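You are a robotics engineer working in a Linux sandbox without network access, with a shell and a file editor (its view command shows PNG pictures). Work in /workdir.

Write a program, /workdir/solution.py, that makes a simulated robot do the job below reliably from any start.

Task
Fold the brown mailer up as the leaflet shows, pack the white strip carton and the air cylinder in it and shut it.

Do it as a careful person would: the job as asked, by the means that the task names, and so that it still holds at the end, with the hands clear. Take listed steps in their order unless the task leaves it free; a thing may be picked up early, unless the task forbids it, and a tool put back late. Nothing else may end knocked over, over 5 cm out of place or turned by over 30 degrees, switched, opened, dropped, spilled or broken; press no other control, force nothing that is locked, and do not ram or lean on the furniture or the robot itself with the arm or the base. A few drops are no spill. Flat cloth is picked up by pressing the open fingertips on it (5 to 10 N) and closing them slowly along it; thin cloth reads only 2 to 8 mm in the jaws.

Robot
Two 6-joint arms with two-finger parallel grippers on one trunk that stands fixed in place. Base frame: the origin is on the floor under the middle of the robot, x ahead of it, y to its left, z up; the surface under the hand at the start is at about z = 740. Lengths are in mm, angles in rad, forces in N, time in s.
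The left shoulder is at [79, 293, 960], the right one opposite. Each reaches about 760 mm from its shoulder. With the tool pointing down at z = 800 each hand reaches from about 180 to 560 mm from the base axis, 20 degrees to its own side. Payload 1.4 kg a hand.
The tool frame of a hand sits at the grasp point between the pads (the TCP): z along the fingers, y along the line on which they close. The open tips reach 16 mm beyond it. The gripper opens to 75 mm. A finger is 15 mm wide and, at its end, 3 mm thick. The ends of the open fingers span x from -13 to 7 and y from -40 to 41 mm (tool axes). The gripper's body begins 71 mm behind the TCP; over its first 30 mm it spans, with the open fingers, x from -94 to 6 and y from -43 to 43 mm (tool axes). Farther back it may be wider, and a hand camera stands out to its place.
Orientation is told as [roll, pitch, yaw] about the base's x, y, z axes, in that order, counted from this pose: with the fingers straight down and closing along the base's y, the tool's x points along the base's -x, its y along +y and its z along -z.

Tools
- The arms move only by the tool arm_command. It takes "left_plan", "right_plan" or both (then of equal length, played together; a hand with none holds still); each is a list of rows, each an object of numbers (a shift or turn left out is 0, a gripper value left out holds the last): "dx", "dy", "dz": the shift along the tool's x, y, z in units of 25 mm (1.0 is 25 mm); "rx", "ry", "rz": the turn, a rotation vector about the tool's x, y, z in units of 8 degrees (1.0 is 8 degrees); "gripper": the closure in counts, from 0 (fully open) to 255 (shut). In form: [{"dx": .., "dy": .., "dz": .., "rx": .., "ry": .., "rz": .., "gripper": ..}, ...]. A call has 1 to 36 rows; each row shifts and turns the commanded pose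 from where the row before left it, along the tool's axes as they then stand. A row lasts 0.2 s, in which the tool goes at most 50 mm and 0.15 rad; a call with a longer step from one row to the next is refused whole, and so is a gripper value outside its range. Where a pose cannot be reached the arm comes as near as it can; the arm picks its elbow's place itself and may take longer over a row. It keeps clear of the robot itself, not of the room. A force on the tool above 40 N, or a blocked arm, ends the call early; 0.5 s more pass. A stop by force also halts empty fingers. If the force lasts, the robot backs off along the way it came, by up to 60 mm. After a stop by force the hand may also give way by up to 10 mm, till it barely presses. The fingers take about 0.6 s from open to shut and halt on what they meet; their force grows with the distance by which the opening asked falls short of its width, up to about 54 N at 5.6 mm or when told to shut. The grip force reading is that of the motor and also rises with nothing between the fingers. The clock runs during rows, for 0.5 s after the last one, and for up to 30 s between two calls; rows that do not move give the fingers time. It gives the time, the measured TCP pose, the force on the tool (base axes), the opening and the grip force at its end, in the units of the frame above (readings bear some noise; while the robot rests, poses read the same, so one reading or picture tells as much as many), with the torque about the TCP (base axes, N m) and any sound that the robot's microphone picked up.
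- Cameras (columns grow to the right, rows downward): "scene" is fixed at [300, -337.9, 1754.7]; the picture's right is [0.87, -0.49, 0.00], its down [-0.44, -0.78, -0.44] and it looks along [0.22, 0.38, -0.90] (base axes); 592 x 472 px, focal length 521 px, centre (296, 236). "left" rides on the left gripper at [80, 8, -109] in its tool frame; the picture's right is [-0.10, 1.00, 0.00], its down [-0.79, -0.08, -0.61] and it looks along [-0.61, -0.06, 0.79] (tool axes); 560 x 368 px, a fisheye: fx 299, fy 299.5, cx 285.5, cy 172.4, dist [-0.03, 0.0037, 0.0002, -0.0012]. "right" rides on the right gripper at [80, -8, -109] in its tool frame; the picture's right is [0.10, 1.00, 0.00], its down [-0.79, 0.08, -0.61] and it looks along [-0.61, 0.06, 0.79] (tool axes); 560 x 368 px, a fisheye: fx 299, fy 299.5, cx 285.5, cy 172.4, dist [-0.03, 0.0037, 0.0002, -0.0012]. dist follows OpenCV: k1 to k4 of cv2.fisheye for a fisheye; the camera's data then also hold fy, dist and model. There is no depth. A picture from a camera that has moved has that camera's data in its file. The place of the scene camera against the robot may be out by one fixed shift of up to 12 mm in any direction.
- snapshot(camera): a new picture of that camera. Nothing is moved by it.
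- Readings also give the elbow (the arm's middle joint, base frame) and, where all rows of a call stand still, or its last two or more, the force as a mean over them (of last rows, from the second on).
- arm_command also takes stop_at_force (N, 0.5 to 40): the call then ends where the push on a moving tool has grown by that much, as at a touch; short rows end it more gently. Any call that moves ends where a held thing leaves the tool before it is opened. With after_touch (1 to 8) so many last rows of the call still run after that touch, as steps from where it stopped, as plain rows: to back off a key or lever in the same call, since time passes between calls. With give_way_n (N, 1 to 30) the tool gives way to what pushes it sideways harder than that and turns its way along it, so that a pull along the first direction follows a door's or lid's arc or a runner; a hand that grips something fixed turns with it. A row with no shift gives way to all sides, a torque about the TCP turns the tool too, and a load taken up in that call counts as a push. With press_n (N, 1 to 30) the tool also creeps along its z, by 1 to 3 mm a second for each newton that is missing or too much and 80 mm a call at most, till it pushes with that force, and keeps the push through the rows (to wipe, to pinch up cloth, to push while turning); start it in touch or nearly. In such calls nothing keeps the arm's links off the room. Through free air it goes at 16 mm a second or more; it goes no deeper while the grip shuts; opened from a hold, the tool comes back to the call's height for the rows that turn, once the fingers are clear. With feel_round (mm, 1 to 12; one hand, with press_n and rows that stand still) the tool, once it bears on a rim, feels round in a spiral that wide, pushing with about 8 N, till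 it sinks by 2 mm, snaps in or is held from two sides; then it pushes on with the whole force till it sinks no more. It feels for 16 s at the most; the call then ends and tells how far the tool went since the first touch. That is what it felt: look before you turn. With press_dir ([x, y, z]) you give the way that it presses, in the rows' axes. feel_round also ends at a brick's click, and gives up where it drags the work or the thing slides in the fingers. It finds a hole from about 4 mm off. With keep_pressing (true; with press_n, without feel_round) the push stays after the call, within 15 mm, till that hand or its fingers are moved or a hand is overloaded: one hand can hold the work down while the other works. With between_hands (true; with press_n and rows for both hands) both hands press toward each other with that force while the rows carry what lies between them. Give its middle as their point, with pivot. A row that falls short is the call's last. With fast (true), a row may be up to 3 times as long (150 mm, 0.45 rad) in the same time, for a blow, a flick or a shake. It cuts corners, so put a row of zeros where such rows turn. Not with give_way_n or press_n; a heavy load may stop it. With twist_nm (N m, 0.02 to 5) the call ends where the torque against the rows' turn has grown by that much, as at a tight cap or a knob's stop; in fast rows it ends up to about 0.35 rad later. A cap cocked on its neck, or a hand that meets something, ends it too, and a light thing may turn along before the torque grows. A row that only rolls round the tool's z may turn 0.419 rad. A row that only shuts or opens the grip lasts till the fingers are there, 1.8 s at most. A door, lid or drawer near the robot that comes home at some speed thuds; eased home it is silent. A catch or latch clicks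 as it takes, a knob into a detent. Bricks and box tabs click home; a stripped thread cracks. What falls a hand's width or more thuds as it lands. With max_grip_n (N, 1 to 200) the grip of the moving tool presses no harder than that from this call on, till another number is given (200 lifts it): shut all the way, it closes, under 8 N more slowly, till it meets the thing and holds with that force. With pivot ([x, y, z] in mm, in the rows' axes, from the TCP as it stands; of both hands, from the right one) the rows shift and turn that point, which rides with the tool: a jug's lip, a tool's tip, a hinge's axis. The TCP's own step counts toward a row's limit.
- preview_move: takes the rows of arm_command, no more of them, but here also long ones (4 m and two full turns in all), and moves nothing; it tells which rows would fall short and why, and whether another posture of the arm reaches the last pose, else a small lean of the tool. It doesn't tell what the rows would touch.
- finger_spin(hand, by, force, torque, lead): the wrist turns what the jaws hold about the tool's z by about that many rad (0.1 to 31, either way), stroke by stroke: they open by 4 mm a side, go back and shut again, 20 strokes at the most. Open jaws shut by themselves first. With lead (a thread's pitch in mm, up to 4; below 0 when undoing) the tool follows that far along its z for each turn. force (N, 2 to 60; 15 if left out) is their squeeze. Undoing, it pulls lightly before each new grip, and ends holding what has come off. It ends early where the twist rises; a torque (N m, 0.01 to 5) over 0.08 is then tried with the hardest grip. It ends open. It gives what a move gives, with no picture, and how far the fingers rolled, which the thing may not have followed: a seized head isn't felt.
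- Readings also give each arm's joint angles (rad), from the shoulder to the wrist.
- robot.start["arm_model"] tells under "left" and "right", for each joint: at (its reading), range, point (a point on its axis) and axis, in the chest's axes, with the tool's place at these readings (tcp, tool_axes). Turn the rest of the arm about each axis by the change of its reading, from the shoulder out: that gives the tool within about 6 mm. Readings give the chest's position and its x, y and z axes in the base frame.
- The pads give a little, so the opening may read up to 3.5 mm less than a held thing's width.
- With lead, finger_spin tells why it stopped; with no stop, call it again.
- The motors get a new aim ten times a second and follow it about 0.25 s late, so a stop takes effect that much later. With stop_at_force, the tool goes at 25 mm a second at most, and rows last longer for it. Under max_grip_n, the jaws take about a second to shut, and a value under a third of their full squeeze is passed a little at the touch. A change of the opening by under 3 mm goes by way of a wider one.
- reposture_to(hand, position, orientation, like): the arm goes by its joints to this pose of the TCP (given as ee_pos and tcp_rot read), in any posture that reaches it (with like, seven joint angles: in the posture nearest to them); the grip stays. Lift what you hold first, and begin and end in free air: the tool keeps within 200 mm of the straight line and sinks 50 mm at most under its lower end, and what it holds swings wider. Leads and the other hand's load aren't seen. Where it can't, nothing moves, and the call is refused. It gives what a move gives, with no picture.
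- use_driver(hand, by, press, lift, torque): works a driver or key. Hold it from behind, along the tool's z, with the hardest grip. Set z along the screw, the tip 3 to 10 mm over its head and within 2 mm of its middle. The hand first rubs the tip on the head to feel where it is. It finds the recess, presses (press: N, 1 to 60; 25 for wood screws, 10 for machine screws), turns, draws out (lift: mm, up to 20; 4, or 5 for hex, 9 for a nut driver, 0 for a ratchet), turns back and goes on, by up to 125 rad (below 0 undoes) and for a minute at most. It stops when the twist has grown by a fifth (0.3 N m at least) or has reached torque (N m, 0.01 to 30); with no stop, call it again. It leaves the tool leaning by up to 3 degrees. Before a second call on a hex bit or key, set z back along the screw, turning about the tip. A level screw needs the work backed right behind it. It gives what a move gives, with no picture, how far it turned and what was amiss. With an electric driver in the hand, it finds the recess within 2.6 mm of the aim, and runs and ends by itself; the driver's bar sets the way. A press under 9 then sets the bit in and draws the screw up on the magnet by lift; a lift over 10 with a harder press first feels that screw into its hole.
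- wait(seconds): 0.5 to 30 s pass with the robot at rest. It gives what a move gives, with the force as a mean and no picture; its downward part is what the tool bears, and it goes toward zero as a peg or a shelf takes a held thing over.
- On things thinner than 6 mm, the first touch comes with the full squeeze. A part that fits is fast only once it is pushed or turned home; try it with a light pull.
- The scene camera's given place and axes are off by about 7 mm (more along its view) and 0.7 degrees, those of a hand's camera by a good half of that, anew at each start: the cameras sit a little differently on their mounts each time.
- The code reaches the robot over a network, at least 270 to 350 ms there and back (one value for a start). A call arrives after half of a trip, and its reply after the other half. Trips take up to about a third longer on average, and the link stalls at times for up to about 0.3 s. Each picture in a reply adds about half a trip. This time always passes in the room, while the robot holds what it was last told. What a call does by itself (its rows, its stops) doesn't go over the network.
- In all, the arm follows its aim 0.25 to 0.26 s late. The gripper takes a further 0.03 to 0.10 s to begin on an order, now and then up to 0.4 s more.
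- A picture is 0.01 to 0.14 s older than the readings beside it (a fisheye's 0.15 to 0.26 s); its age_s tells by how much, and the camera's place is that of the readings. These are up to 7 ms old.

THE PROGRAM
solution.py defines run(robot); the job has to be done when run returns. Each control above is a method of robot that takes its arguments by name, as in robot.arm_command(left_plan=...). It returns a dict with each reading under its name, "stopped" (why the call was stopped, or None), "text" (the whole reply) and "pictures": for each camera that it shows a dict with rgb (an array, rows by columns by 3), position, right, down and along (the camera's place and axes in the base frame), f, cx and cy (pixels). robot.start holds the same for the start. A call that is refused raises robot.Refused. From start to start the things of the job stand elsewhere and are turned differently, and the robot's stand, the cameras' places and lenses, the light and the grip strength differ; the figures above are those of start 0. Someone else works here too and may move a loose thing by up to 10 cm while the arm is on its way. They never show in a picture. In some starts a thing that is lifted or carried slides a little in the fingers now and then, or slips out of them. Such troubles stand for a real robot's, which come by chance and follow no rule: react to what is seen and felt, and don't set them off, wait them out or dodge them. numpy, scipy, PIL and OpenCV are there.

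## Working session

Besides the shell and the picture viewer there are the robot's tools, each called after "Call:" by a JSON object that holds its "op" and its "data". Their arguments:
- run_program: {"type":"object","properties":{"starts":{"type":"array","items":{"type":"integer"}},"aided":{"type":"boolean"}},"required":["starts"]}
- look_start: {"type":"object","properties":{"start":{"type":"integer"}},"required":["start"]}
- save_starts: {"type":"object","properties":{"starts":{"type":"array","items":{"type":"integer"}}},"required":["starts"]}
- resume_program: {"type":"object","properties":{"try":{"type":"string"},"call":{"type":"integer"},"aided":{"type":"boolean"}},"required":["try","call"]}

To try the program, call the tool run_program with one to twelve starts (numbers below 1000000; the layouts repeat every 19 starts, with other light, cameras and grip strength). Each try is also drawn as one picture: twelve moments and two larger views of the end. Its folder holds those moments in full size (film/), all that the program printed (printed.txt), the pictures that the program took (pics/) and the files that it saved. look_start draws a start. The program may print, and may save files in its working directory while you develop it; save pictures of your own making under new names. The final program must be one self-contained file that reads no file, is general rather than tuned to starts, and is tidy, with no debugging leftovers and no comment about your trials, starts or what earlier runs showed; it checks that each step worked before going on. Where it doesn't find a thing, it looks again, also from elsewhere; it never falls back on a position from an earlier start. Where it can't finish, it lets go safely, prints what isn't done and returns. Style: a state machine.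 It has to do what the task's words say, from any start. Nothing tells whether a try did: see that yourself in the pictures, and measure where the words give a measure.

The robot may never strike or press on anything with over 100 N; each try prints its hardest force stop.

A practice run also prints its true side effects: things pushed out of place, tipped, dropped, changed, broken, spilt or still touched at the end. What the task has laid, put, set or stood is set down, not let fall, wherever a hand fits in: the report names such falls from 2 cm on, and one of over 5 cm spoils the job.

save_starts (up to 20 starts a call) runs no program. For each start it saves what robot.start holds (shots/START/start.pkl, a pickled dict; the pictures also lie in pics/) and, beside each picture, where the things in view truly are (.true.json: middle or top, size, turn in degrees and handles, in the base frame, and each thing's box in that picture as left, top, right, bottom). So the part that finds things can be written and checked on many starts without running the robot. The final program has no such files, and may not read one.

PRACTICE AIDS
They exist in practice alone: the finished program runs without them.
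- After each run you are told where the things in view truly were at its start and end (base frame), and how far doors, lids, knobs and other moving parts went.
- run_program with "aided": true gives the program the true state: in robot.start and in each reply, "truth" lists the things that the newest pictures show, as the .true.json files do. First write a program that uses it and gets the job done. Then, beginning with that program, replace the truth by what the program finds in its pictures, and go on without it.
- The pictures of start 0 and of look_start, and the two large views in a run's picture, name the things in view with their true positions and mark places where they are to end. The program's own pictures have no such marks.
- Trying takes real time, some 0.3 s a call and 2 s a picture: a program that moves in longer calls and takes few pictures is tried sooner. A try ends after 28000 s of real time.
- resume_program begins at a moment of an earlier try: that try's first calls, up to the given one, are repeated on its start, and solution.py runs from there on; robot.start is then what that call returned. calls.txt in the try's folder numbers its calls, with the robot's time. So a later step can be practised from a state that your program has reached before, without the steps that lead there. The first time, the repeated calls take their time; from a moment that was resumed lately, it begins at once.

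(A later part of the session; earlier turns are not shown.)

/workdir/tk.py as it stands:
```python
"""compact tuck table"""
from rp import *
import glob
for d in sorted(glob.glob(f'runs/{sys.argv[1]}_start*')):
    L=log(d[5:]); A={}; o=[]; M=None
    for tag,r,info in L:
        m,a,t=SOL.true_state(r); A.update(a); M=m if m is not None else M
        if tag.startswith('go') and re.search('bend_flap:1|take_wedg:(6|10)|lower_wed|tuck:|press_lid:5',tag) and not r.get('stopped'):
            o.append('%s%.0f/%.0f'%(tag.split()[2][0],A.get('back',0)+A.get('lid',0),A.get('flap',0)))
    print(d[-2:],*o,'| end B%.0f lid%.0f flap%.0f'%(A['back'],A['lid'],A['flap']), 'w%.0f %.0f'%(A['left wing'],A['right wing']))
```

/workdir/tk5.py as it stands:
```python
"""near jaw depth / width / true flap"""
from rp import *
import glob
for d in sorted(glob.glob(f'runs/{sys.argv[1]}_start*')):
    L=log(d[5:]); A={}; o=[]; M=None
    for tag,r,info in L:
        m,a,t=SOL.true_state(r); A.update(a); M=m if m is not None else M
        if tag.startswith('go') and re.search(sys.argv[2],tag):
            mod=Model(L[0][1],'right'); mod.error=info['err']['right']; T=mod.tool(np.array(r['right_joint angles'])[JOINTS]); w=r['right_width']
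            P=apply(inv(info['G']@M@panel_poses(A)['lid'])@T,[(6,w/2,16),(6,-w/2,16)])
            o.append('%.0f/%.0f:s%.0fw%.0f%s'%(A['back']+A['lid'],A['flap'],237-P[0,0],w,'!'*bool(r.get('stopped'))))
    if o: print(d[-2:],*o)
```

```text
truly, at the end (base frame, mm): brown mailer middle [410.0, 24.0, 741.0], turned -92.0 degrees; leaflet middle [245.0, 561.0, 873.0], turned 180.0 degrees; red plug gauge middle [432.0, -508.0, 782.0], turned -90.0 degrees; green plug gauge middle [432.0, -578.0, 782.0], turned -90.0 degrees; yellow oil bottle middle [462.0, -652.0, 790.0], turned -90.0 degrees; brown mailer left wall top middle [413.0, 124.0, 805.0], turned to 81.3 degrees (shut 90.0, open 0.0); brown mailer left front ear middle [377.0, 125.0, 774.0], turned to 89.5 degrees (shut 90.0, open 0.0); brown mailer left outer wall middle [413.0, 127.0, 773.0], turned to 89.6 degrees (shut 90.0, open 0.0); brown mailer left inner wall middle [413.0, 120.0, 775.0], turned to 98.0 degrees (shut 90.0, open 0.0)
truly, parts that move: brown mailer left wall top turns from 90 (shut) to 0 (open) degrees: 0 at the start, 0 to 83 on the way, 81.3 at the end; brown mailer left inner wall turns from 90 (shut) to 0 (open) degrees: 0 at the start, 0 to 125.5 on the way, 98 at the end; brown mailer left outer wall turns from 90 (shut) to 0 (open) degrees: -0 at the start, -0 to 90.6 on the way, 89.6 at the end; brown mailer left back ear turns from 90 (shut) to 0 (open) degrees: 0 at the start, -8.4 to 140.8 on the way, 89.5 at the end; brown mailer left front ear turns from 90 (shut) to 0 (open) degrees: -0 at the start, -4.8 to 149.1 on the way, 89.5 at the end; brown mailer right outer wall turns from 90 (shut) to 0 (open) degrees: -0 at the start, -0.5 to 90.5 on the way,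 89.6 at the end; brown mailer right wall top turns from 90 (shut) to 0 (open) degrees: 0 at the start, -0.1 to 88.9 on the way, 86.9 at the end; brown mailer right inner wall turns from 90 (shut) to 0 (open) degrees: 0 at the start, -0.1 to 135 on the way, 92.5 at the end
END shut t=1090 ['M(410,24,-2.0)', 'LFe=90', 'Li=98', 'Lo=90', 'Lt=81']

start 117: the program ran to its end; ended at 1130 s after 422 calls; force stops 0; side effects: none; picture: runs/062_start117/film.png
truly, at the start (base frame, mm): brown mailer middle [325.0, 156.0, 741.0], turned -118.0 degrees; white strip carton middle [496.0, -216.0, 750.0], turned -76.0 degrees; brown mailer inside top [329.0, 154.0, 743.0], turned -118.0 degrees; air cylinder middle [275.0, 361.0, 751.0], turned -19.0 degrees; red plug gauge middle [432.0, -408.0, 782.0], turned -90.0 degrees; green plug gauge middle [432.0, -478.0, 782.0], turned -90.0 degrees; brown mailer left front ear middle [306.0, 309.0, 741.0], turned to -0.0 degrees (shut 90.0, open 0.0); brown mailer front wall middle [245.0, 199.0, 742.0], turned to 0.0 degrees (shut 90.0, open 0.0); brown mailer left outer wall middle [389.0, 275.0, 741.0], turned to -0.0 degrees (shut 90.0, open 0.0); brown mailer left wall top middle [405.0, 306.0, 741.0], turned to -0.0 degrees (shut 90.0, open 0.0); brown mailer left inner wall middle [421.0, 336.0, 741.0], turned to -0.0 degrees (shut 90.0, open 0.0); yellow oil bottle middle [462.0, -552.0, 790.0], turned -90.0 degrees; brown mailer left back ear middle [463.0, 226.0, 741.0], turned to 0.0 degrees (shut 90.0, open 0.0); brown mailer back wall middle [405.0, 114.0, 741.0], turned to -0.0 degrees (shut 90.0, open 0.0); brown mailer right front ear middle [187.0, 87.0, 741.0], turned to -0.0 degrees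 (shut 90.0, open 0.0); brown mailer right outer wall middle [262.0, 37.0, 741.0], turned to 0.0 degrees (shut 90.0, open 0.0)
truly, at the end (base frame, mm): brown mailer middle [406.0, 15.0, 741.0], turned -91.0 degrees; green plug gauge middle [432.0, -478.0, 782.0], turned -90.0 degrees; leaflet middle [245.0, 661.0, 873.0], turned 180.0 degrees; yellow oil bottle middle [462.0, -552.0, 790.0], turned -90.0 degrees; red plug gauge middle [432.0, -408.0, 782.0], turned -90.0 degrees; brown mailer left wall top middle [409.0, 116.0, 805.0], turned to 78.3 degrees (shut 90.0, open 0.0); brown mailer left front ear middle [372.0, 116.0, 775.0], turned to 89.6 degrees (shut 90.0, open 0.0); brown mailer left outer wall middle [409.0, 119.0, 773.0], turned to 89.6 degrees (shut 90.0, open 0.0); brown mailer left inner wall middle [409.0, 112.0, 775.0], turned to 100.9 degrees (shut 90.0, open 0.0)
truly, parts that move: brown mailer left front ear turns from 90 (shut) to 0 (open) degrees: -0 at the start, -7.9 to 148.5 on the way, 89.6 at the end; brown mailer front wall turns from 90 (shut) to 0 (open) degrees: 0 at the start, 0 to 138.7 on the way, 83.4 at the end; brown mailer left outer wall turns from 90 (shut) to 0 (open) degrees: -0 at the start, -0 to 90.4 on the way, 89.6 at the end; brown mailer left wall top turns from 90 (shut) to 0 (open) degrees: -0 at the start, -0 to 80.5 on the way, 78.3 at the end; brown mailer left inner wall turns from 90 (shut) to 0 (open) degrees: -0 at the start, -0 to 126.5 on the way, 100.9 at the end; brown mailer left back ear turns from 90 (shut) to 0 (open) degrees: 0 at the start, -6.7 to 147.9 on the way, 89.5 at the end; brown mailer back wall turns from 90 (shut) to 0 (open) degrees: -0 at the start, -0 to 138.1 on the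 way, 87.5 at the end; brown mailer right front ear turns from 90 (shut) to 0 (open) degrees: -0 at the start, -7.9 to 146.8 on the way, 89.6 at the end
END shut t=1130 ['M(406,15,-1.0)', 'LFe=90', 'Li=101', 'Lo=90', 'Lt=78', 'Lw=89']

start 119: the program ran to its end; ended at 1161 s after 430 calls; force stops 1, the hardest at 40 N; side effects: none; picture: runs/062_start119/film.png
truly, at the start (base frame, mm): brown mailer middle [429.0, -18.0, 742.0], turned -124.0 degrees; white strip carton middle [568.0, -300.0, 752.0], turned 80.0 degrees; brown mailer inside top [432.0, -20.0, 743.0], turned -124.0 degrees; air cylinder middle [364.0, 274.0, 749.0], turned 88.0 degrees; leaflet middle [345.0, 561.0, 873.0], turned 180.0 degrees; red plug gauge middle [532.0, -508.0, 782.0], turned -90.0 degrees; green plug gauge middle [532.0, -578.0, 782.0], turned -90.0 degrees; brown mailer right inner wall middle [314.0, -187.0, 741.0], turned to 0.0 degrees (shut 90.0, open 0.0); brown mailer right wall top middle [333.0, -158.0, 741.0], turned to 0.0 degrees (shut 90.0, open 0.0); yellow oil bottle middle [562.0, -652.0, 790.0], turned -90.0 degrees; brown mailer right back ear middle [431.0, -172.0, 741.0], turned to 0.0 degrees (shut 90.0, open 0.0); brown mailer right outer wall middle [353.0, -129.0, 741.0], turned to 0.0 degrees (shut 90.0, open 0.0); brown mailer left front ear middle [426.0, 137.0, 742.0], turned to -0.0 degrees (shut 90.0, open 0.0); brown mailer right lid wing middle [512.0, -215.0, 741.0], turned to 0.0 degrees (shut 90.0, open 0.0)
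truly, at the end (base frame, mm): brown mailer middle [388.0, 12.0, 741.0], turned -92.0 degrees; leaflet middle [345.0, 561.0, 873.0], turned 180.0 degrees; brown mailer left wall top middle [391.0, 112.0, 805.0], turned to 78.2 degrees (shut 90.0, open 0.0); brown mailer left front ear middle [355.0, 113.0, 775.0], turned to 89.7 degrees (shut 90.0, open 0.0); green plug gauge middle [532.0, -578.0, 782.0], turned -90.0 degrees; red plug gauge middle [532.0, -508.0, 782.0], turned -90.0 degrees; brown mailer left outer wall middle [391.0, 116.0, 773.0], turned to 89.7 degrees (shut 90.0, open 0.0); brown mailer left inner wall middle [391.0, 109.0, 775.0], turned to 101.0 degrees (shut 90.0, open 0.0)
truly, parts that move: brown mailer right inner wall turns from 90 (shut) to 0 (open) degrees: 0 at the start, -0.2 to 132 on the way, 100.5 at the end; brown mailer right wall top turns from 90 (shut) to 0 (open) degrees: 0 at the start, 0 to 80.6 on the way, 78.7 at the end; brown mailer right back ear turns from 90 (shut) to 0 (open) degrees: 0 at the start, -6.5 to 135.6 on the way, 89.5 at the end; brown mailer right outer wall turns from 90 (shut) to 0 (open) degrees: 0 at the start, 0 to 90.4 on the way, 89.7 at the end; brown mailer left front ear turns from 90 (shut) to 0 (open) degrees: -0 at the start, -6 to 146.9 on the way, 89.7 at the end; brown mailer right lid wing turns from 90 (shut) to 0 (open) degrees: 0 at the start, 0 to 142.4 on the way, 89.1 at the end; brown mailer left outer wall turns from 90 (shut) to 0 (open) degrees: -0 at the start, -0.6 to 90.5 on the way, 89.7 at the end; brown mailer left wall top turns from 90 (shut) to 0 (open) degrees: -0 at the start, -0 to 80.2 on the way, 78.2 at the end
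TROUBLE 72 turn_blank a move was cut short (stopped in row 15 (left hand): the force on the tool passed its limit at 40 N  [('turn_blank', 1285), ('drag', 1272), ('go', 371)]
END shut t=1160 ['M(388,12,-2.0)', 'LFe=90', 'Li=101', 'Lo=90', 'Lt=78']

start 121: the program ran to its end; ended at 1062 s after 401 calls; force stops 0; side effects: none; picture: runs/062_start121/film.png
truly, at the start (base frame, mm): brown mailer middle [337.0, 41.0, 741.0], turned -116.0 degrees; white strip carton middle [551.0, -316.0, 750.0], turned -77.0 degrees; brown mailer inside top [341.0, 40.0, 743.0], turned -116.0 degrees; air cylinder middle [547.0, 252.0, 749.0], turned 75.0 degrees; leaflet middle [245.0, 561.0, 873.0], turned 180.0 degrees; brown mailer right wall top middle [264.0, -112.0, 741.0], turned to 0.0 degrees (shut 90.0, open 0.0); brown mailer right inner wall middle [249.0, -143.0, 741.0], turned to 0.0 degrees (shut 90.0, open 0.0); brown mailer right back ear middle [363.0, -111.0, 741.0], turned to 0.0 degrees (shut 90.0, open 0.0); brown mailer right outer wall middle [279.0, -80.0, 741.0], turned to -0.0 degrees (shut 90.0, open 0.0); brown mailer right lid wing middle [450.0, -141.0, 741.0], turned to 0.0 degrees (shut 90.0, open 0.0); brown mailer right front ear middle [202.0, -34.0, 741.0], turned to -0.0 degrees (shut 90.0, open 0.0); brown mailer back wall middle [419.0, 2.0, 741.0], turned to -0.0 degrees (shut 90.0, open 0.0); brown mailer lid middle [499.0, -36.0, 741.0], turned to -0.0 degrees (shut 90.0, open 0.0); brown mailer front wall middle [256.0, 80.0, 741.0], turned to 0.0 degrees (shut 90.0, open 0.0); brown mailer tuck flap middle [576.0, -73.0, 741.0], turned to -0.0 degrees (shut 90.0, open 0.0); brown mailer left back ear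 middle [472.0, 117.0, 741.0], turned to 0.0 degrees (shut 90.0, open 0.0)
truly, at the end (base frame, mm): brown mailer middle [399.0, 18.0, 741.0], turned -90.0 degrees; leaflet middle [245.0, 561.0, 873.0], turned 180.0 degrees; green plug gauge middle [432.0, -578.0, 782.0], turned -90.0 degrees; red plug gauge middle [432.0, -508.0, 782.0], turned -90.0 degrees; yellow oil bottle middle [462.0, -652.0, 790.0], turned -90.0 degrees; brown mailer left wall top middle [400.0, 118.0, 805.0], turned to 78.1 degrees (shut 90.0, open 0.0); brown mailer left front ear middle [363.0, 118.0, 775.0], turned to 89.6 degrees (shut 90.0, open 0.0); brown mailer left outer wall middle [400.0, 121.0, 773.0], turned to 89.6 degrees (shut 90.0, open 0.0); brown mailer left inner wall middle [400.0, 114.0, 775.0], turned to 101.1 degrees (shut 90.0, open 0.0)
truly, parts that move: brown mailer right wall top turns from 90 (shut) to 0 (open) degrees: 0 at the start, 0 to 80.2 on the way, 78.1 at the end; brown mailer right inner wall turns from 90 (shut) to 0 (open) degrees: 0 at the start, -0.1 to 135.8 on the way, 101.2 at the end; brown mailer right back ear turns from 90 (shut) to 0 (open) degrees: 0 at the start, -6 to 135.4 on the way, 89.5 at the end; brown mailer right outer wall turns from 90 (shut) to 0 (open) degrees: -0 at the start, -0 to 90.5 on the way, 89.6 at the end; brown mailer right lid wing turns from 90 (shut) to 0 (open) degrees: 0 at the start, 0 to 146.1 on the way, 89.1 at the end; brown mailer right front ear turns from 90 (shut) to 0 (open) degrees: -0 at the start, -5.8 to 146.5 on the way, 89.5 at the end; brown mailer back wall turns from 90 (shut) to 0 (open) degrees: -0 at the start, -0 to 137.7 on the way, 88 at the end; brown mailer lid turns from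 90 (shut) to 0 (open) degrees: -0 at the start, -0 to 94.4 on the way, 94.3 at the end
END shut t=1062 ['M(399,18,0.0)', 'LFe=90', 'Li=101', 'Lo=90', 'Lt=78']

start 123: the program ran to its end; ended at 1202 s after 415 calls; force stops 0; side effects: none; picture: runs/062_start123/film.png
truly, at the start (base frame, mm): brown mailer middle [433.0, 15.0, 741.0], turned -61.0 degrees; white strip carton middle [575.0, -217.0, 752.0], turned 112.0 degrees; brown mailer inside top [436.0, 17.0, 743.0], turned -61.0 degrees; air cylinder middle [496.0, 403.0, 749.0], turned 145.0 degrees; brown mailer left inner wall middle [333.0, 193.0, 741.0], turned to 0.0 degrees (shut 90.0, open 0.0); brown mailer left wall top middle [350.0, 164.0, 741.0], turned to 0.0 degrees (shut 90.0, open 0.0); brown mailer left outer wall middle [367.0, 133.0, 741.0], turned to -0.0 degrees (shut 90.0, open 0.0); brown mailer left back ear middle [449.0, 169.0, 741.0], turned to 0.0 degrees (shut 90.0, open 0.0); green plug gauge middle [532.0, -478.0, 782.0], turned -90.0 degrees; brown mailer left front ear middle [293.0, 82.0, 741.0], turned to -0.0 degrees (shut 90.0, open 0.0); red plug gauge middle [532.0, -408.0, 782.0], turned -90.0 degrees; brown mailer left lid wing middle [534.0, 204.0, 741.0], turned to 0.0 degrees (shut 90.0, open 0.0); yellow oil bottle middle [562.0, -552.0, 790.0], turned -90.0 degrees; brown mailer back wall middle [512.0, 60.0, 741.0], turned to -0.0 degrees (shut 90.0, open 0.0); brown mailer front wall middle [354.0, -29.0, 741.0], turned to 0.0 degrees (shut 90.0, open 0.0); brown mailer lid middle [589.0, 103.0, 741.0], turned to -0.0 degrees (shut 90.0, open 0.0)
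truly, at the end (base frame, mm): brown mailer middle [391.0, 28.0, 741.0], turned -91.0 degrees; leaflet middle [345.0, 661.0, 873.0], turned 180.0 degrees; brown mailer left wall top middle [392.0, 128.0, 805.0], turned to 78.1 degrees (shut 90.0, open 0.0); brown mailer left front ear middle [356.0, 128.0, 775.0], turned to 89.5 degrees (shut 90.0, open 0.0); brown mailer left outer wall middle [392.0, 131.0, 773.0], turned to 89.6 degrees (shut 90.0, open 0.0); green plug gauge middle [532.0, -478.0, 782.0], turned -90.0 degrees; brown mailer left inner wall middle [392.0, 124.0, 775.0], turned to 101.1 degrees (shut 90.0, open 0.0); red plug gauge middle [532.0, -408.0, 782.0], turned -90.0 degrees; yellow oil bottle middle [562.0, -552.0, 790.0], turned -90.0 degrees
truly, parts that move: brown mailer left inner wall turns from 90 (shut) to 0 (open) degrees: 0 at the start, 0 to 127 on the way, 101.1 at the end; brown mailer left wall top turns from 90 (shut) to 0 (open) degrees: 0 at the start, 0 to 80 on the way, 78.1 at the end; brown mailer left outer wall turns from 90 (shut) to 0 (open) degrees: -0 at the start, -0.7 to 90.5 on the way, 89.6 at the end; brown mailer left back ear turns from 90 (shut) to 0 (open) degrees: 0 at the start, -8.1 to 140.1 on the way, 89.5 at the end; brown mailer left front ear turns from 90 (shut) to 0 (open) degrees: -0 at the start, -9.1 to 148.4 on the way, 89.5 at the end; brown mailer left lid wing turns from 90 (shut) to 0 (open) degrees: 0 at the start, 0 to 146.7 on the way, 89.1 at the end; brown mailer back wall turns from 90 (shut) to 0 (open) degrees: -0 at the start, -0.1 to 138.7 on the way, 87.4 at the end; brown mailer front wall turns from 90 (shut) to 0 (open) degrees: 0 at the start, 0 to 139.2 on the way,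 83.4 at the end
END shut t=1202 ['M(391,28,-1.0)', 'LFe=90', 'Li=101', 'Lo=90', 'Lt=78']

start 124: the program ran to its end; ended at 1122 s after 420 calls; force stops 1, the hardest at 40 N; side effects: none; picture: runs/062_start124/film.png
truly, at the start (base frame, mm): brown mailer middle [421.0, -210.0, 741.0], turned -72.0 degrees; white strip carton middle [613.0, -381.0, 750.0], turned 14.0 degrees; brown mailer inside top [425.0, -209.0, 743.0], turned -72.0 degrees; air cylinder middle [569.0, 239.0, 749.0], turned 120.0 degrees; leaflet middle [345.0, 511.0, 873.0], turned 180.0 degrees; brown mailer front wall middle [335.0, -238.0, 741.0], turned to 0.0 degrees (shut 90.0, open 0.0); brown mailer right front ear middle [375.0, -358.0, 741.0], turned to -0.0 degrees (shut 90.0, open 0.0); brown mailer right outer wall middle [462.0, -339.0, 741.0], turned to -0.0 degrees (shut 90.0, open 0.0); brown mailer right wall top middle [473.0, -372.0, 741.0], turned to 0.0 degrees (shut 90.0, open 0.0); brown mailer left front ear middle [298.0, -117.0, 741.0], turned to -0.0 degrees (shut 90.0, open 0.0); brown mailer right inner wall middle [483.0, -405.0, 741.0], turned to 0.0 degrees (shut 90.0, open 0.0); brown mailer right back ear middle [544.0, -303.0, 741.0], turned to 0.0 degrees (shut 90.0, open 0.0); brown mailer back wall middle [507.0, -183.0, 741.0], turned to -0.0 degrees (shut 90.0, open 0.0); brown mailer left outer wall middle [380.0, -82.0, 741.0], turned to -0.0 degrees (shut 90.0, open 0.0); brown mailer left wall top middle [369.0, -49.0, 741.0], turned to 0.0 degrees (shut 90.0, open 0.0); brown mailer left back ear middle [467.0, -63.0, 741.0], turned to 0.0 degrees (shut 90.0, open 0.0)
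truly, at the end (base frame, mm): brown mailer middle [388.0, 24.0, 741.0], turned -91.0 degrees; brown mailer left wall top middle [389.0, 124.0, 805.0], turned to 76.1 degrees (shut 90.0, open 0.0); brown mailer left front ear middle [352.0, 124.0, 775.0], turned to 89.5 degrees (shut 90.0, open 0.0); brown mailer left outer wall middle [389.0, 127.0, 773.0], turned to 89.7 degrees (shut 90.0, open 0.0); red plug gauge middle [532.0, -558.0, 782.0], turned -90.0 degrees; brown mailer left lid wing middle [389.0, 116.0, 779.0], turned to 89.1 degrees (shut 90.0, open 0.0); green plug gauge middle [532.0, -628.0, 782.0], turned -90.0 degrees
truly, parts that move: brown mailer front wall turns from 90 (shut) to 0 (open) degrees: 0 at the start, 0 to 138.1 on the way, 83.3 at the end; brown mailer right front ear turns from 90 (shut) to 0 (open) degrees: -0 at the start, -6.7 to 143.7 on the way, 89.8 at the end; brown mailer right outer wall turns from 90 (shut) to 0 (open) degrees: -0 at the start, -0 to 90.4 on the way, 89.7 at the end; brown mailer right wall top turns from 90 (shut) to 0 (open) degrees: 0 at the start, 0 to 80.5 on the way, 78.7 at the end; brown mailer left front ear turns from 90 (shut) to 0 (open) degrees: -0 at the start, -6.7 to 148.8 on the way, 89.5 at the end; brown mailer right inner wall turns from 90 (shut) to 0 (open) degrees: 0 at the start, 0 to 135.8 on the way, 100.6 at the end; brown mailer right back ear turns from 90 (shut) to 0 (open) degrees: 0 at the start, -7.6 to 136.8 on the way, 89.5 at the end; brown mailer back wall turns from 90 (shut) to 0 (open) degrees: -0 at the start, -0 to 138.5 on the way, 91.2 at the end
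TROUBLE 66 turn_blank a move was cut short (stopped in row 16 (left hand): the force on the tool passed its limit at 40 N  [('turn_blank', 1285), ('drag', 1272), ('go', 371)]
END shut t=1122 ['M(388,24,-1.0)', 'LFe=90', 'Li=103', 'Lo=90', 'Lt=76', 'Lw=89']

start 125: the program ran to its end; ended at 1082 s after 405 calls; force stops 0; side effects: none; picture: runs/062_start125/film.png
truly, at the start (base frame, mm): brown mailer middle [433.0, -60.0, 741.0], turned -119.0 degrees; white strip carton middle [460.0, -418.0, 750.0], turned 128.0 degrees; brown mailer inside top [436.0, -62.0, 743.0], turned -119.0 degrees; air cylinder middle [467.0, 251.0, 749.0], turned 15.0 degrees; brown mailer right outer wall middle [367.0, -178.0, 741.0], turned to -0.0 degrees (shut 90.0, open 0.0); brown mailer right wall top middle [350.0, -208.0, 741.0], turned to 0.0 degrees (shut 90.0, open 0.0); brown mailer right inner wall middle [334.0, -238.0, 741.0], turned to 0.0 degrees (shut 90.0, open 0.0); brown mailer right front ear middle [293.0, -127.0, 741.0], turned to -0.0 degrees (shut 90.0, open 0.0); brown mailer left front ear middle [416.0, 94.0, 741.0], turned to -0.0 degrees (shut 90.0, open 0.0); brown mailer right back ear middle [449.0, -213.0, 741.0], turned to 0.0 degrees (shut 90.0, open 0.0); brown mailer front wall middle [354.0, -16.0, 741.0], turned to 0.0 degrees (shut 90.0, open 0.0); brown mailer left outer wall middle [498.0, 58.0, 741.0], turned to -0.0 degrees (shut 90.0, open 0.0); brown mailer back wall middle [512.0, -104.0, 741.0], turned to -0.0 degrees (shut 90.0, open 0.0); brown mailer left wall top middle [515.0, 89.0, 741.0], turned to 0.0 degrees (shut 90.0, open 0.0); brown mailer right lid wing middle [534.0, -248.0, 741.0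], turned to 0.0 degrees (shut 90.0, open 0.0); brown mailer left inner wall middle [532.0, 119.0, 741.0], turned to 0.0 degrees (shut 90.0, open 0.0)
truly, at the end (base frame, mm): brown mailer middle [396.0, 10.0, 741.0], turned -91.0 degrees; leaflet middle [345.0, 511.0, 873.0], turned 180.0 degrees; brown mailer left wall top middle [397.0, 110.0, 805.0], turned to 79.8 degrees (shut 90.0, open 0.0); red plug gauge middle [532.0, -558.0, 782.0], turned -90.0 degrees; brown mailer left front ear middle [361.0, 110.0, 774.0], turned to 89.7 degrees (shut 90.0, open 0.0); green plug gauge middle [532.0, -628.0, 782.0], turned -90.0 degrees; brown mailer left outer wall middle [397.0, 113.0, 773.0], turned to 89.6 degrees (shut 90.0, open 0.0); brown mailer left inner wall middle [397.0, 106.0, 775.0], turned to 99.4 degrees (shut 90.0, open 0.0)
truly, parts that move: brown mailer right outer wall turns from 90 (shut) to 0 (open) degrees: -0 at the start, -0 to 90.5 on the way, 89.6 at the end; brown mailer right wall top turns from 90 (shut) to 0 (open) degrees: 0 at the start, 0 to 80.7 on the way, 78.9 at the end; brown mailer right inner wall turns from 90 (shut) to 0 (open) degrees: 0 at the start, -0.1 to 134.8 on the way, 100.4 at the end; brown mailer right front ear turns from 90 (shut) to 0 (open) degrees: -0 at the start, -4 to 143.6 on the way, 89.6 at the end; brown mailer left front ear turns from 90 (shut) to 0 (open) degrees: -0 at the start, -4 to 147.9 on the way, 89.7 at the end; brown mailer right back ear turns from 90 (shut) to 0 (open) degrees: 0 at the start, -9.8 to 133.7 on the way, 89.5 at the end; brown mailer front wall turns from 90 (shut) to 0 (open) degrees: 0 at the start, 0 to 136.6 on the way, 83.4 at the end; brown mailer left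 outer wall turns from 90 (shut) to 0 (open) degrees: -0 at the start, -0.8 to 90.7 on the way, 89.6 at the end
END shut t=1082 ['M(396,10,-1.0)', 'LFe=90', 'Li=99', 'Lo=90', 'Lt=80']

start 126: the program ran to its end; ended at 1131 s after 422 calls; force stops 0; side effects: none; picture: runs/062_start126/film.png
truly, at the start (base frame, mm): brown mailer middle [295.0, -13.0, 741.0], turned -88.0 degrees; white strip carton middle [498.0, -335.0, 750.0], turned -36.0 degrees; brown mailer inside top [299.0, -12.0, 743.0], turned -88.0 degrees; air cylinder middle [407.0, 323.0, 749.0], turned 85.0 degrees; brown mailer left outer wall middle [290.0, 122.0, 741.0], turned to -0.0 degrees (shut 90.0, open 0.0); brown mailer left wall top middle [289.0, 157.0, 741.0], turned to 0.0 degrees (shut 90.0, open 0.0); brown mailer left back ear middle [380.0, 116.0, 741.0], turned to 0.0 degrees (shut 90.0, open 0.0); brown mailer left inner wall middle [288.0, 191.0, 741.0], turned to 0.0 degrees (shut 90.0, open 0.0); brown mailer left front ear middle [202.0, 111.0, 741.0], turned to -0.0 degrees (shut 90.0, open 0.0); brown mailer back wall middle [385.0, -10.0, 741.0], turned to -0.0 degrees (shut 90.0, open 0.0); brown mailer right outer wall middle [299.0, -148.0, 741.0], turned to -0.0 degrees (shut 90.0, open 0.0); brown mailer front wall middle [204.0, -15.0, 741.0], turned to 0.0 degrees (shut 90.0, open 0.0); brown mailer left lid wing middle [471.0, 108.0, 741.0], turned to 0.0 degrees (shut 90.0, open 0.0); brown mailer right wall top middle [300.0, -182.0, 741.0], turned to 0.0 degrees (shut 90.0, open 0.0); brown mailer right back ear middle [388.0, -136.0, 741.0], turned to 0.0 degrees (shut 90.0, open 0.0); brown mailer right front ear middle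 [210.0, -141.0, 741.0], turned to -0.0 degrees (shut 90.0, open 0.0)
truly, at the end (base frame, mm): brown mailer middle [401.0, 13.0, 741.0], turned -90.0 degrees; leaflet middle [245.0, 611.0, 873.0], turned 180.0 degrees; green plug gauge middle [432.0, -528.0, 782.0], turned -90.0 degrees; red plug gauge middle [432.0, -458.0, 782.0], turned -90.0 degrees; yellow oil bottle middle [462.0, -602.0, 790.0], turned -90.0 degrees; brown mailer left wall top middle [402.0, 113.0, 805.0], turned to 77.9 degrees (shut 90.0, open 0.0); brown mailer left front ear middle [365.0, 113.0, 774.0], turned to 89.5 degrees (shut 90.0, open 0.0); brown mailer left outer wall middle [402.0, 116.0, 773.0], turned to 89.6 degrees (shut 90.0, open 0.0); brown mailer left inner wall middle [402.0, 109.0, 775.0], turned to 101.3 degrees (shut 90.0, open 0.0)
truly, parts that move: brown mailer left outer wall turns from 90 (shut) to 0 (open) degrees: -0 at the start, -0 to 90.5 on the way, 89.6 at the end; brown mailer left wall top turns from 90 (shut) to 0 (open) degrees: 0 at the start, 0 to 79.9 on the way, 77.9 at the end; brown mailer left back ear turns from 90 (shut) to 0 (open) degrees: 0 at the start, -8.2 to 144.8 on the way, 89.5 at the end; brown mailer left inner wall turns from 90 (shut) to 0 (open) degrees: 0 at the start, -0.2 to 131.6 on the way, 101.3 at the end; brown mailer left front ear turns from 90 (shut) to 0 (open) degrees: -0 at the start, -8.2 to 148.4 on the way, 89.5 at the end; brown mailer back wall turns from 90 (shut) to 0 (open) degrees: -0 at the start, -0 to 138.8 on the way, 86.4 at the end; brown mailer right outer wall turns from 90 (shut) to 0 (open) degrees: -0 at the start, -0 to 90.4 on the way, 89.6 at the end; brown mailer front wall turns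 from 90 (shut) to 0 (open) degrees: 0 at the start, 0 to 138.8 on the way, 83.4 at the end
END shut t=1131 ['M(401,13,0.0)', 'LFe=90', 'Li=101', 'Lo=90', 'Lt=78']

start 128: the program ran to its end; ended at 276 s after 115 calls; force stops 0; side effects: none; picture: runs/062_start128/film.png
truly, at the start (base frame, mm): brown mailer middle [404.0, 7.0, 741.0], turned -117.0 degrees; white strip carton middle [688.0, -392.0, 750.0], turned 51.0 degrees; brown mailer inside top [408.0, 6.0, 743.0], turned -117.0 degrees; air cylinder middle [419.0, 340.0, 749.0], turned -118.0 degrees; brown mailer left front ear middle [383.0, 160.0, 741.0], turned to -0.0 degrees (shut 90.0, open 0.0); brown mailer left outer wall middle [466.0, 127.0, 741.0], turned to -0.0 degrees (shut 90.0, open 0.0); brown mailer left wall top middle [482.0, 158.0, 741.0], turned to 0.0 degrees (shut 90.0, open 0.0); brown mailer front wall middle [324.0, 49.0, 741.0], turned to 0.0 degrees (shut 90.0, open 0.0); brown mailer left inner wall middle [498.0, 189.0, 741.0], turned to 0.0 degrees (shut 90.0, open 0.0); red plug gauge middle [532.0, -508.0, 782.0], turned -90.0 degrees; green plug gauge middle [532.0, -578.0, 782.0], turned -90.0 degrees; brown mailer left back ear middle [541.0, 79.0, 741.0], turned to 0.0 degrees (shut 90.0, open 0.0); yellow oil bottle middle [562.0, -652.0, 790.0], turned -90.0 degrees; brown mailer back wall middle [485.0, -34.0, 741.0], turned to -0.0 degrees (shut 90.0, open 0.0); brown mailer right front ear middle [267.0, -64.0, 741.0], turned to -0.0 degrees (shut 90.0, open 0.0); brown mailer right outer wall middle [342.0, -113.0, 741.0], turned to -0.0 degrees (shut 90.0, open 0.0)
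truly, at the end (base frame, mm): brown mailer middle [332.0, -61.0, 742.0], turned -3.0 degrees; white strip carton middle [688.0, -392.0, 750.0], turned 51.0 degrees; brown mailer inside top [333.0, -57.0, 743.0], turned -3.0 degrees; air cylinder middle [530.0, 334.0, 749.0], turned 156.0 degrees; leaflet middle [345.0, 561.0, 873.0], turned 180.0 degrees; brown mailer tuck flap middle [347.0, 203.0, 741.0], turned to 0.0 degrees (shut 90.0, open 0.0); green plug gauge middle [532.0, -578.0, 782.0], turned -90.0 degrees; red plug gauge middle [532.0, -508.0, 782.0], turned -90.0 degrees; brown mailer left lid wing middle [228.0, 125.0, 742.0], turned to 0.2 degrees (shut 90.0, open 0.0); brown mailer lid middle [343.0, 118.0, 742.0], turned to -0.0 degrees (shut 90.0, open 0.0); yellow oil bottle middle [562.0, -652.0, 790.0], turned -90.0 degrees
truly, parts that move: brown mailer left front ear turns from 90 (shut) to 0 (open) degrees: -0 at the start, -0 to 0.1 on the way, 0 at the end; brown mailer left outer wall turns from 90 (shut) to 0 (open) degrees: -0 at the start, -0.6 to -0 on the way, -0.6 at the end; brown mailer left wall top turns from 90 (shut) to 0 (open) degrees: 0 at the start, -0.2 to 0.3 on the way, -0.2 at the end; brown mailer front wall turns from 90 (shut) to 0 (open) degrees: 0 at the start, 0 to 0.1 on the way, 0 at the end; brown mailer left inner wall turns from 90 (shut) to 0 (open) degrees: 0 at the start, -0.2 to 0 on the way, -0.2 at the end; brown mailer left back ear turns from 90 (shut) to 0 (open) degrees: 0 at the start, 0 to 0.1 on the way, 0.1 at the end; brown mailer back wall turns from 90 (shut) to 0 (open) degrees: -0 at the start, -0 to -0 on the way, -0 at the end; brown mailer right front ear turns from 90 (shut) to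 0 (open) degrees: -0 at the start, -0 to 0.1 on the way, 0 at the end
END turn_blank t=276 ['M(332,-61,87.0 t0 z1)']
```

```bash
cd /workdir; tail -22 runs/062_start128/trace.txt | cut -c1-220; grep "^==" runs/062_start128/trace.txt | tr '\n' ';'; echo; python3 tk.py 062; python3 tk5.py 062 'take_wedg:(9|15|16)|lower_wed' | cut -c1-250
```

```text
99 drag:19 l(266,1,48)d(-2,1,-2)F(-1,0,-1)w0 r(-89,-22,48)d(1,4,5)F(1,1,-1)w0
100 drag:20 l(325,14,130)d(-3,1,-0)F(-0,-0,-2)w0 r(-214,-16,130)d(3,2,4)F(0,1,-1)w0
101 see:2 #26 scene
   see 0.98 23814 M(325,-54,87.5) err(-1.2,-0.8,0.3)
== 101 turn_blank t=248 05:20:55
102 drag:16 l(265,0,13)d(-2,-3,4)F(-0,4,2)w0 r(-90,0,13)d(4,2,9)F(-1,-0,1)w0
103 drag:17 l(265,0,3)d(-2,-1,-1)F(-0,-1,5)w0 r(-90,0,3)d(1,5,3)F(-0,-0,0)w0
104 drag:18 l(264,-4,3)d(-2,-1,-0)F(1,3,4)w0 r(-91,-22,3)d(6,-15,1)F(-0,2,-1)w0 M(332,-61,86.7 t0 z1)
105 drag:19 l(264,-4,48)d(-2,4,-2)F(2,0,-1)w0 r(-91,-22,48)d(2,5,4)F(-1,0,-2)w0
106 drag:20 l(324,10,130)d(-3,-0,-2)F(-1,-4,-0)w0 r(-216,-14,130)d(3,5,4)F(0,-2,-1)w0
107 see:2 #27 scene
   see 0.97 23880 M(327,-56,87.1) err(-1.1,-0.6,0.4)
108 let_go:6 l(325,14,175)d(-4,1,-2)F(1,-3,-1)w0
109 let_go:6 r(-214,-14,175)d(4,4,3)F(-0,-0,-2)w0
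110 stand_asi:9 l(325,14,260)d(-3,0,1)F(0,-2,1)w0
111 stand_asi:10 l(464,51,305)d(-3,-2,3)F(-2,2,-3)w75
112 stand_asi:9 r(-214,-14,260)d(2,4,6)F(-0,-2,2)w0
113 stand_asi:10 r(-489,73,305)d(2,3,4)F(4,1,-3)w75 M(332,-61,87.0 t0 z1)
114 anchor:6 left(0.2,0.2,2.3) t=274.9
115 anchor:6 right(-0.7,-0.7,-0.2) t=275.9
Not done: turn_blank, crease_back, crease_front, back_wall, front_wall, turn_back, ears right, ears left, square, crease_side left, roll_side left, crease_side right, roll_side right, pack carton, pack cylinder, wing lef
END turn_blank t=276 ['M(332,-61,87.0 t0 z1)']
== 0 survey t=0 05:13:28;== 35 clear_table t=70 05:15:28;== 47 turn_blank t=130 05:18:06;== 53 turn_blank t=145 05:18:30;== 59 turn_blank t=158 05:18:53;== 65 turn_blank t=175 05:19:21;== 71 turn_blank t=188 05:19:40;== 77 turn_blank t=201 05:19:58;== 83 turn_blank t=212 05:20:12;== 89 turn_blank t=224 05:20:27;== 95 turn_blank t=236 05:20:41;== 101 turn_blank t=248 05:20:55;
05 b105/103 t106/105 l114/116 l123/116 l132/115 l140/115 l147/115 l154/114 l160/112 l162/112 t167/94 t182/85 p182/85 | end B88 lid94 flap85 w91 89
14 b106/103 t108/103 l114/123 l122/123 l130/123 l138/122 l145/122 l151/121 l156/120 l159/120 t167/93 t180/86 p182/85 | end B88 lid94 flap85 w89 89
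15 b109/99 t111/98 l117/118 l125/118 l133/114 l141/114 l147/111 l156/107 l160/106 l162/105 t166/92 t182/84 p182/84 | end B87 lid95 flap84 w89 89
16 b109/99 t110/99 l115/123 l121/126 l129/127 l138/126 l145/126 l152/125 l156/124 l159/124 t169/95 t182/87 p182/87 | end B90 lid92 flap87 w90 89
17 b109/100 t110/101 l113/122 l122/122 l131/121 l139/121 l146/120 l153/119 l159/118 l161/118 t164/93 t182/84 p182/84 | end B88 lid95 flap84 w89 89
19 b109/99 t110/100 l114/121 l121/124 l129/124 l138/124 l146/123 l154/121 l160/120 l161/120 t170/95 t180/89 p182/87 | end B90 lid92 flap87 w89 89
21 b110/98 t110/99 l115/119 l123/119 l130/118 l139/117 l145/116 l153/114 l158/113 l161/112 t166/94 t182/85 p182/85 | end B88 lid94 flap85 w89 89
23 b109/99 t110/100 l117/114 l126/114 l134/113 l142/113 l148/112 l153/111 l158/110 l160/110 t165/93 t181/85 p182/84 | end B87 lid95 flap84 w89 89
24 b109/99 t109/101 l113/122 l122/122 l131/121 l140/121 l146/120 l154/118 l159/117 l162/117 t168/97 t182/88 p182/88 | end B91 lid91 flap88 w89 89
25 b109/99 t110/100 l116/116 l124/116 l132/116 l141/115 l147/114 l154/113 l158/112 l161/111 t164/95 t182/86 p182/86 | end B89 lid94 flap86 w90 89
26 b111/96 t113/93 l122/113 l129/113 l136/111 l144/109 l149/107 l156/104 l161/102 l162/102 t166/92 t181/84 p182/83 | end B86 lid96 flap83 w89 89
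28 | end B-0 lid-0 flap0 w0 0
05 104/108:s12w43 107/113:s15w39 107/113:s15w39 114/116:s17w38 123/116:s16w39 132/115:s16w39 140/115:s14w39 147/115:s15w39 154/114:s14w39 160/112:s13w39 162/112:s12w39
14 105/106:s12w43 110/107:s11w39 110/107:s11w39 110/123:s19w33 108/123:s20w35 114/123:s20w35 122/123:s21w35 130/123:s20w35 138/122:s20w35 145/122:s20w35 151/121:s20w35 156/120:s19w36 159/120:s18w36
15 109/100:s8w42 113/108:s11w37 112/111:s13w38 111/117:s16w35 111/117:s16w35 117/118:s17w35 125/118:s16w35 128/118:s17w34! 133/114:s15w35 141/114:s14w35 145/113:s12w34! 147/111:s13w35 156/107:s10w35 160/106:s9w35 162/105:s9w35
16 109/101:s9w42 111/103:s10w38 111/103:s10w38 111/105:s11w38 111/105:s11w38 111/107:s12w37 111/107:s12w37 110/115:s16w35 110/117:s17w34 115/123:s19w32 121/126:s22w30 129/127:s21w30 138/126:s21w30 145/126:s20w30 152/125:s20w30 156/124:s20w30 159/124:
17 108/103:s9w43 110/109:s12w39 110/109:s13w39 109/120:s17w34 108/120:s18w35 105/119:s17w35! 113/122:s20w35 122/122:s19w35 131/121:s18w35 139/121:s18w35 146/120:s16w35 153/119:s16w35 159/118:s16w35 161/118:s15w35
19 109/102:s8w43 109/106:s11w39 109/107:s12w39 109/110:s13w38 109/110:s13w38 108/115:s16w36 108/115:s16w36 114/121:s19w34 121/124:s21w32 129/124:s20w32 138/124:s19w32 146/123:s19w32 154/121:s18w33 160/120:s17w33 161/120:s16w33
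21 110/100:s6w43 111/111:s13w37 110/113:s14w39 115/119:s18w38 123/119:s18w38 130/118:s18w38 139/117:s17w38 145/116:s16w38 153/114:s15w38 158/113:s14w38 161/112:s13w38
23 109/101:s8w42 110/108:s12w38 110/108:s12w38 110/111:s13w35 110/111:s13w35 117/114:s14w35 126/114:s15w34 134/113:s14w35 142/113:s14w35 148/112:s13w35 153/111:s13w34 158/110:s13w35 160/110:s12w35
24 109/101:s7w43 108/118:s16w37 107/120:s18w39 113/122:s20w39 122/122:s20w39 131/121:s19w39 140/121:s19w39 146/120:s19w39 154/118:s18w39 159/117:s17w39 162/117:s17w39
25 109/102:s8w42 112/118:s14w30 110/114:s16w39 116/116:s16w39 124/116:s15w39 132/116:s16w39 141/115:s15w39 147/114:s15w39 154/113:s14w39 158/112:s14w39 161/111:s13w39
26 112/96:s6w42 115/97:s6w38 115/97:s6w38 116/103:s9w34 116/103:s9w34 116/113:s12w32 116/113:s12w31 122/113:s12w31 129/113:s13w31 136/111:s11w31 144/109:s10w31 149/107:s10w31 156/104:s9w31 161/102:s7w31 162/102:s7w31
```

```bash
cd /workdir; grep "^==\|TROUBLE\|item" runs/062_start105/trace.txt | cut -c1-120 | tr '\n' ';' | cut -c1-4000
```

```text
== 0 survey t=0 05:14:12;== 37 clear_table t=78 05:16:57;   item carton 0.87 (614,-384,15) err(1.8,0.4,0.8);   item cylinder 0.84 (575,227,120) err(-9.0,1.2,0.3);   item carton 0.86 (607,-385,15) err(-5.2,1.3,0.8);   item cylinder 0.81 (572,232,-60) err(-3.0,1.2,0.3);== 64 turn_blank t=184 05:19:54;== 70 turn_blank t=198 05:20:13;== 76 turn_blank t=214 05:20:34;== 82 turn_blank t=228 05:20:54;== 84 crease_back t=232 05:20:56;== 99 crease_front t=271 05:21:49;== 112 back_wall t=299 05:22:29;== 117 back_wall t=322 05:22:56;== 117 front_wall t=322 05:22:56;== 127 front_wall t=365 05:23:28;== 127 turn_back t=365 05:23:28;== 140 turn_back t=395 05:23:50;== 151 turn_back t=427 05:24:34;== 151 ears right t=427 05:24:34;== 168 ears right t=481 05:25:45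;== 168 ears left t=481 05:25:45;== 184 ears left t=535 05:26:59;== 184 square t=535 05:26:59;== 196 square t=569 05:27:49;== 196 crease_side left t=569 05:27:49;== 228 crease_side left t=650 05:29:23;== 228 roll_side left t=650 05:29:23;== 266 roll_side left t=737 05:31:15;== 266 crease_side right t=737 05:31:15;== 305 crease_side right t=837 05:33:33;== 305 roll_side right t=837 05:33:33;== 335 roll_side right t=924 05:35:08;== 335 pack carton t=924 05:35:08;   item carton 0.82 (654,-389,24) err(-7.0,0.2,-0.2);   item carton 0.86 (591,-330,0) err(-1.2,0.6,-0.7);   item carton 0.68 (432,4,88) err(0.8,-2.3,-0.2);== 366 pack carton t=1012 05:36:39;== 366 pack cylinder t=1012 05:36:39;   item cylinder 0.89 (637,298,24) err(-8.4,-6.3,-0.2);   item cylinder 0.88 (633,296,24) err(-7.3,-5.0,-0.2);   item cylinder 0.86 (372,17,-87) err(-9.6,0.6,-0.7);== 393 pack cylinder t=1094 05:38:23;== 393 wing left t=1094 05:38:23;== 421 wing left t=1196 05:40:01;== 421 wing right t=1196 05:40:01;== 450 wing right t=1299 05:41:32;== 450 tuck t=1299 05:41:32;TROUBLE 495 tuck the mailer does not look as it should [('tuck', 1788), ('press_lid', 1797), ('review', 1473)];
```

```bash
cd /workdir; head -8 runs/062_start105/trace.txt | cut -c1-100 >/dev/null; grep "calibrate\|gauge\|^left\|^right" runs/062_start105/trace.txt | cut -c1-200; grep -n "see " runs/062_start105/trace.txt | cut -c1-130 | awk 'NR%4==1' | head -40; echo; sed -n '/== 47 turn_blank/,$p' runs/062_start128/trace.txt | grep "drag:1[78]\|see " | cut -c1-150
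```

```text
calibrate [1, 7, 7] 4 cost 33 prior 17 worst 2.5
gauge [-0.1 -2.6] yaw -0.3
left [0.3, -0.5, 0.2, 0.2, 1.0, -0.8, 1.5, 0.7, 1.1, -0.3, -0.9, -0.5, 0.3, -0.3, -0.3, -0.0, -0.4, -0.1, 0.0, -0.2, -0.8, -0.6, 0.2, 0.0]
right [-0.5, -0.7, 0.7, -0.5, -0.2, -0.2, 0.6, -0.6, -0.3, -0.2, 1.2, -0.1, -0.1, -0.0, 0.1, -0.2, -0.9, -0.1, 0.0, 0.4, 0.9, 0.8, 0.3, 0.1]
82:   see 0.91 6979 M(395,-156,39.9) err(0.1,-0.0,0.2)
133:   see 0.93 6439 M(346,-53,90.0) err(-4.3,-3.2,0.9)
143:   see 0.85 2373 M(343,-49,89.1) err(0.0,-0.1,-0.0) B=80/81 tilt=1/?
174:   see 0.72 79 M(361,-15,45.3) err(-3.8,0.9,0.7)
209:   see 0.84 3300 M(378,11,-0.5) err(-0.7,-0.2,-0.1) RFe=77/87 RBe=81/79 B=64/? F=58/?
245:   see 0.88 2883 M(379,12,-0.5) err(-0.5,-0.8,-0.2)
283:   see 0.84 2014 M(377,5,-0.1) err(-0.8,-1.4,0.3)
327:   see 0.92 1992 M(390,3,0.8) err(-1.2,-0.9,0.1)
372:   see 0.35 1122 M(388,8,0.3) err(-1.5,-0.1,-0.4)
376:   see 0.33 1138 M(391,12,-1.3) err(1.7,3.2,-2.0)
380:   see 0.31 1069 M(399,18,-5.0) err(10.1,9.2,-5.7)
384:   see 0.35 1122 M(388,8,0.3) err(-1.5,-0.1,-0.4)
420:   see 0.49 754 M(400,39,-3.9) err(-3.8,29.9,-3.6)
492:   see 0.76 910 M(390,14,1.4) err(-1.0,-1.6,0.7)
520:   see 0.43 586 M(391,16,0.3) err(0.2,0.4,-0.4)
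524:   see 0.43 577 M(390,16,0.2) err(-0.9,0.4,-0.5)
528:   see 0.45 571 M(390,16,0.3) err(-0.8,0.4,-0.3) Lw=83/91 B=84/? F=83/?
535:   see 0.51 988 M(392,16,0.3) err(0.9,0.3,-0.4)
539:   see 0.48 984 M(388,15,0.8) err(-3.1,-0.2,0.1)
543:   see 0.48 979 M(388,15,0.8) err(-2.9,-0.3,0.1) Lw=83/91 B=84/? F=83/?
575:   see 0.43 545 M(392,16,0.6) err(0.3,0.3,-0.0)
579:   see 0.34 366 M(392,16,0.7) err(0.5,0.2,0.0)
583:   see 0.45 500 M(389,18,-0.8) err(-2.4,2.3,-1.5) B=90/? lid=6/? tilt=5/? F=80/? RFe=87/? RBe=90/? LFe=90/90 LBe=83/90 Lo=96/9
590:   see 0.57 804 M(392,16,0.6) err(1.2,0.3,-0.1)
594:   see 0.32 772 M(393,15,0.8) err(1.9,-0.1,0.1)
598:   see 0.54 769 M(378,16,1.0) err(-13.4,0.2,0.4) B=84/? lid=5/? tilt=1/? F=83/? RFe=90/? RBe=90/? LFe=90/90 LBe=90/90 Lo=90/90
605:   see 0.87 1203 M(390,15,1.0) err(-1.7,-0.2,0.3)
648:   see 0.29 30 M(394,13,-0.2) err(-0.6,-0.5,2.1)
652:   see 0.28 37 M(394,13,-0.6) err(-0.2,-0.4,1.7)
656:   see 0.26 37 M(394,13,-0.8) err(-0.1,-0.3,1.6)
660:   see 0.29 30 M(394,13,-0.2) err(-0.6,-0.5,2.1)
667:   see 0.00 -1 M(390,15,1.0) err(-4.7,1.6,3.3)
671:   see 0.00 -1 M(390,15,1.0) err(-4.7,1.6,3.3)
675:   see 0.00 -1 M(390,15,1.0) err(-4.7,1.6,3.3)
679:   see 0.00 -1 M(390,15,1.0) err(-4.7,1.6,3.3)
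686:   see 0.00 0 M(390,15,1.0) err(-4.7,1.6,3.3)
690:   see 0.00 0 M(390,15,1.0) err(-4.7,1.6,3.3)
694:   see 0.00 0 M(390,15,1.0) err(-4.7,1.6,3.3)
698:   see 0.00 0 M(390,15,1.0) err(-4.7,1.6,3.3)
705:   see 0.03 2 M(390,15,1.0) err(-4.7,1.0,3.3)

49 drag:17 l(0,135,3)d(-0,-4,-1)F(2,-0,5)w0 r(0,-135,3)d(-3,-4,0)F(-0,0,1)w0
50 drag:18 l(-137,2,3)d(-0,-6,0)F(0,3,4)w0 r(113,-102,3)d(4,7,-1)F(-1,-3,2)w0 M(362,-21,8.3)
   see 0.98 23492 M(356,-15,8.6) err(-0.1,-0.6,0.3)
55 drag:17 l(185,115,3)d(-4,1,-0)F(0,1,3)w0 r(-90,-127,3)d(-3,2,1)F(2,-0,1)w0
56 drag:18 l(30,192,3)d(-2,1,-3)F(6,-2,1)w0 r(18,-174,3)d(15,4,0)F(-3,-1,1)w0 M(338,-27,34.7 t0 z1)
   see 0.97 24541 M(332,-21,34.7) err(-0.6,-0.8,0.2)
61 drag:17 l(265,0,3)d(-2,1,0)F(-1,0,5)w0 r(-90,-127,3)d(-4,3,1)F(0,-0,0)w0 M(337,-27,34.7 t0 z1)
62 drag:18 l(104,200,3)d(-2,1,-0)F(4,-2,3)w0 r(59,-174,3)d(8,5,0)F(-1,1,1)w0 M(323,-38,72.3 t0 z1) Rw=0
   see 0.98 23306 M(318,-32,72.7) err(-0.8,-0.9,0.4)
67 drag:17 l(265,0,3)d(-2,0,-1)F(0,2,4)w0 r(-90,-127,3)d(-2,5,-1)F(-2,2,2)w0
68 drag:18 l(232,58,3)d(-1,1,-0)F(1,-4,4)w0 r(-58,-182,3)d(0,4,-3)F(2,-2,2)w0 M(315,-53,80.4 t0 z1)
   see 1.00 23421 M(310,-47,81.0) err(-0.8,-0.5,0.4)
73 drag:17 l(265,0,3)d(-2,-0,-0)F(0,-3,5)w0 r(-90,-127,3)d(-2,5,-1)F(2,-3,2)w0
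74 drag:18 l(257,12,3)d(-4,3,-0)F(1,-3,4)w0 r(-69,-177,3)d(1,2,-0)F(-1,2,2)w0 M(329,-61,86.4 t0 z1)
   see 1.01 23775 M(324,-56,86.9) err(-1.2,-0.5,0.3)
79 drag:17 l(265,0,3)d(-2,1,-1)F(1,-1,3)w0 r(-90,-0,3)d(1,5,2)F(1,0,1)w0 M(329,-61,86.7 t0 z1)
80 drag:18 l(266,-2,3)d(2,-1,-0)F(-0,3,3)w0 r(-88,-24,3)d(6,-15,1)F(-0,2,-0)w0 M(332,-60,85.6 t0 z1)
   see 0.98 23886 M(327,-54,86.1) err(-0.8,-0.7,0.5)
85 drag:17 l(265,0,3)d(-3,-1,-1)F(-1,-0,4)w0 r(-90,0,3)d(0,5,2)F(1,-2,0)w0 M(332,-60,85.6 t0 z1)
86 drag:18 l(264,6,3)d(-2,8,-0)F(1,-3,4)w0 r(-90,-22,3)d(5,-16,0)F(-0,1,-0)w0 M(330,-60,86.7)
   see 1.00 23777 M(324,-54,87.0) err(-0.7,-0.6,0.4)
91 drag:17 l(265,0,3)d(-2,-0,-1)F(0,-1,5)w0 r(-90,0,3)d(1,4,2)F(-1,-0,1)w0 M(330,-60,86.7 t0 z1)
92 drag:18 l(264,-2,3)d(-4,1,-0)F(1,2,4)w0 r(-90,-23,3)d(6,-16,2)F(0,2,1)w0 M(331,-61,86.4)
   see 0.98 23754 M(326,-55,86.8) err(-0.9,-0.6,0.3)
97 drag:17 l(265,0,3)d(-2,0,-0)F(0,1,4)w0 r(-90,-0,3)d(1,5,2)F(0,0,2)w0 M(331,-61,86.4 t0 z1)
98 drag:18 l(266,1,3)d(-1,8,-0)F(-1,-3,5)w0 r(-89,-22,3)d(7,-15,1)F(-1,1,1)w0 M(330,-59,87.2 t0 z1)
   see 0.98 23814 M(325,-54,87.5) err(-1.2,-0.8,0.3)
103 drag:17 l(265,0,3)d(-2,-1,-1)F(-0,-1,5)w0 r(-90,0,3)d(1,5,3)F(-0,-0,0)w0
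104 drag:18 l(264,-4,3)d(-2,-1,-0)F(1,3,4)w0 r(-91,-22,3)d(6,-15,1)F(-0,2,-1)w0 M(332,-61,86.7 t0 z1)
   see 0.97 23880 M(327,-56,87.1) err(-1.1,-0.6,0.4)
```

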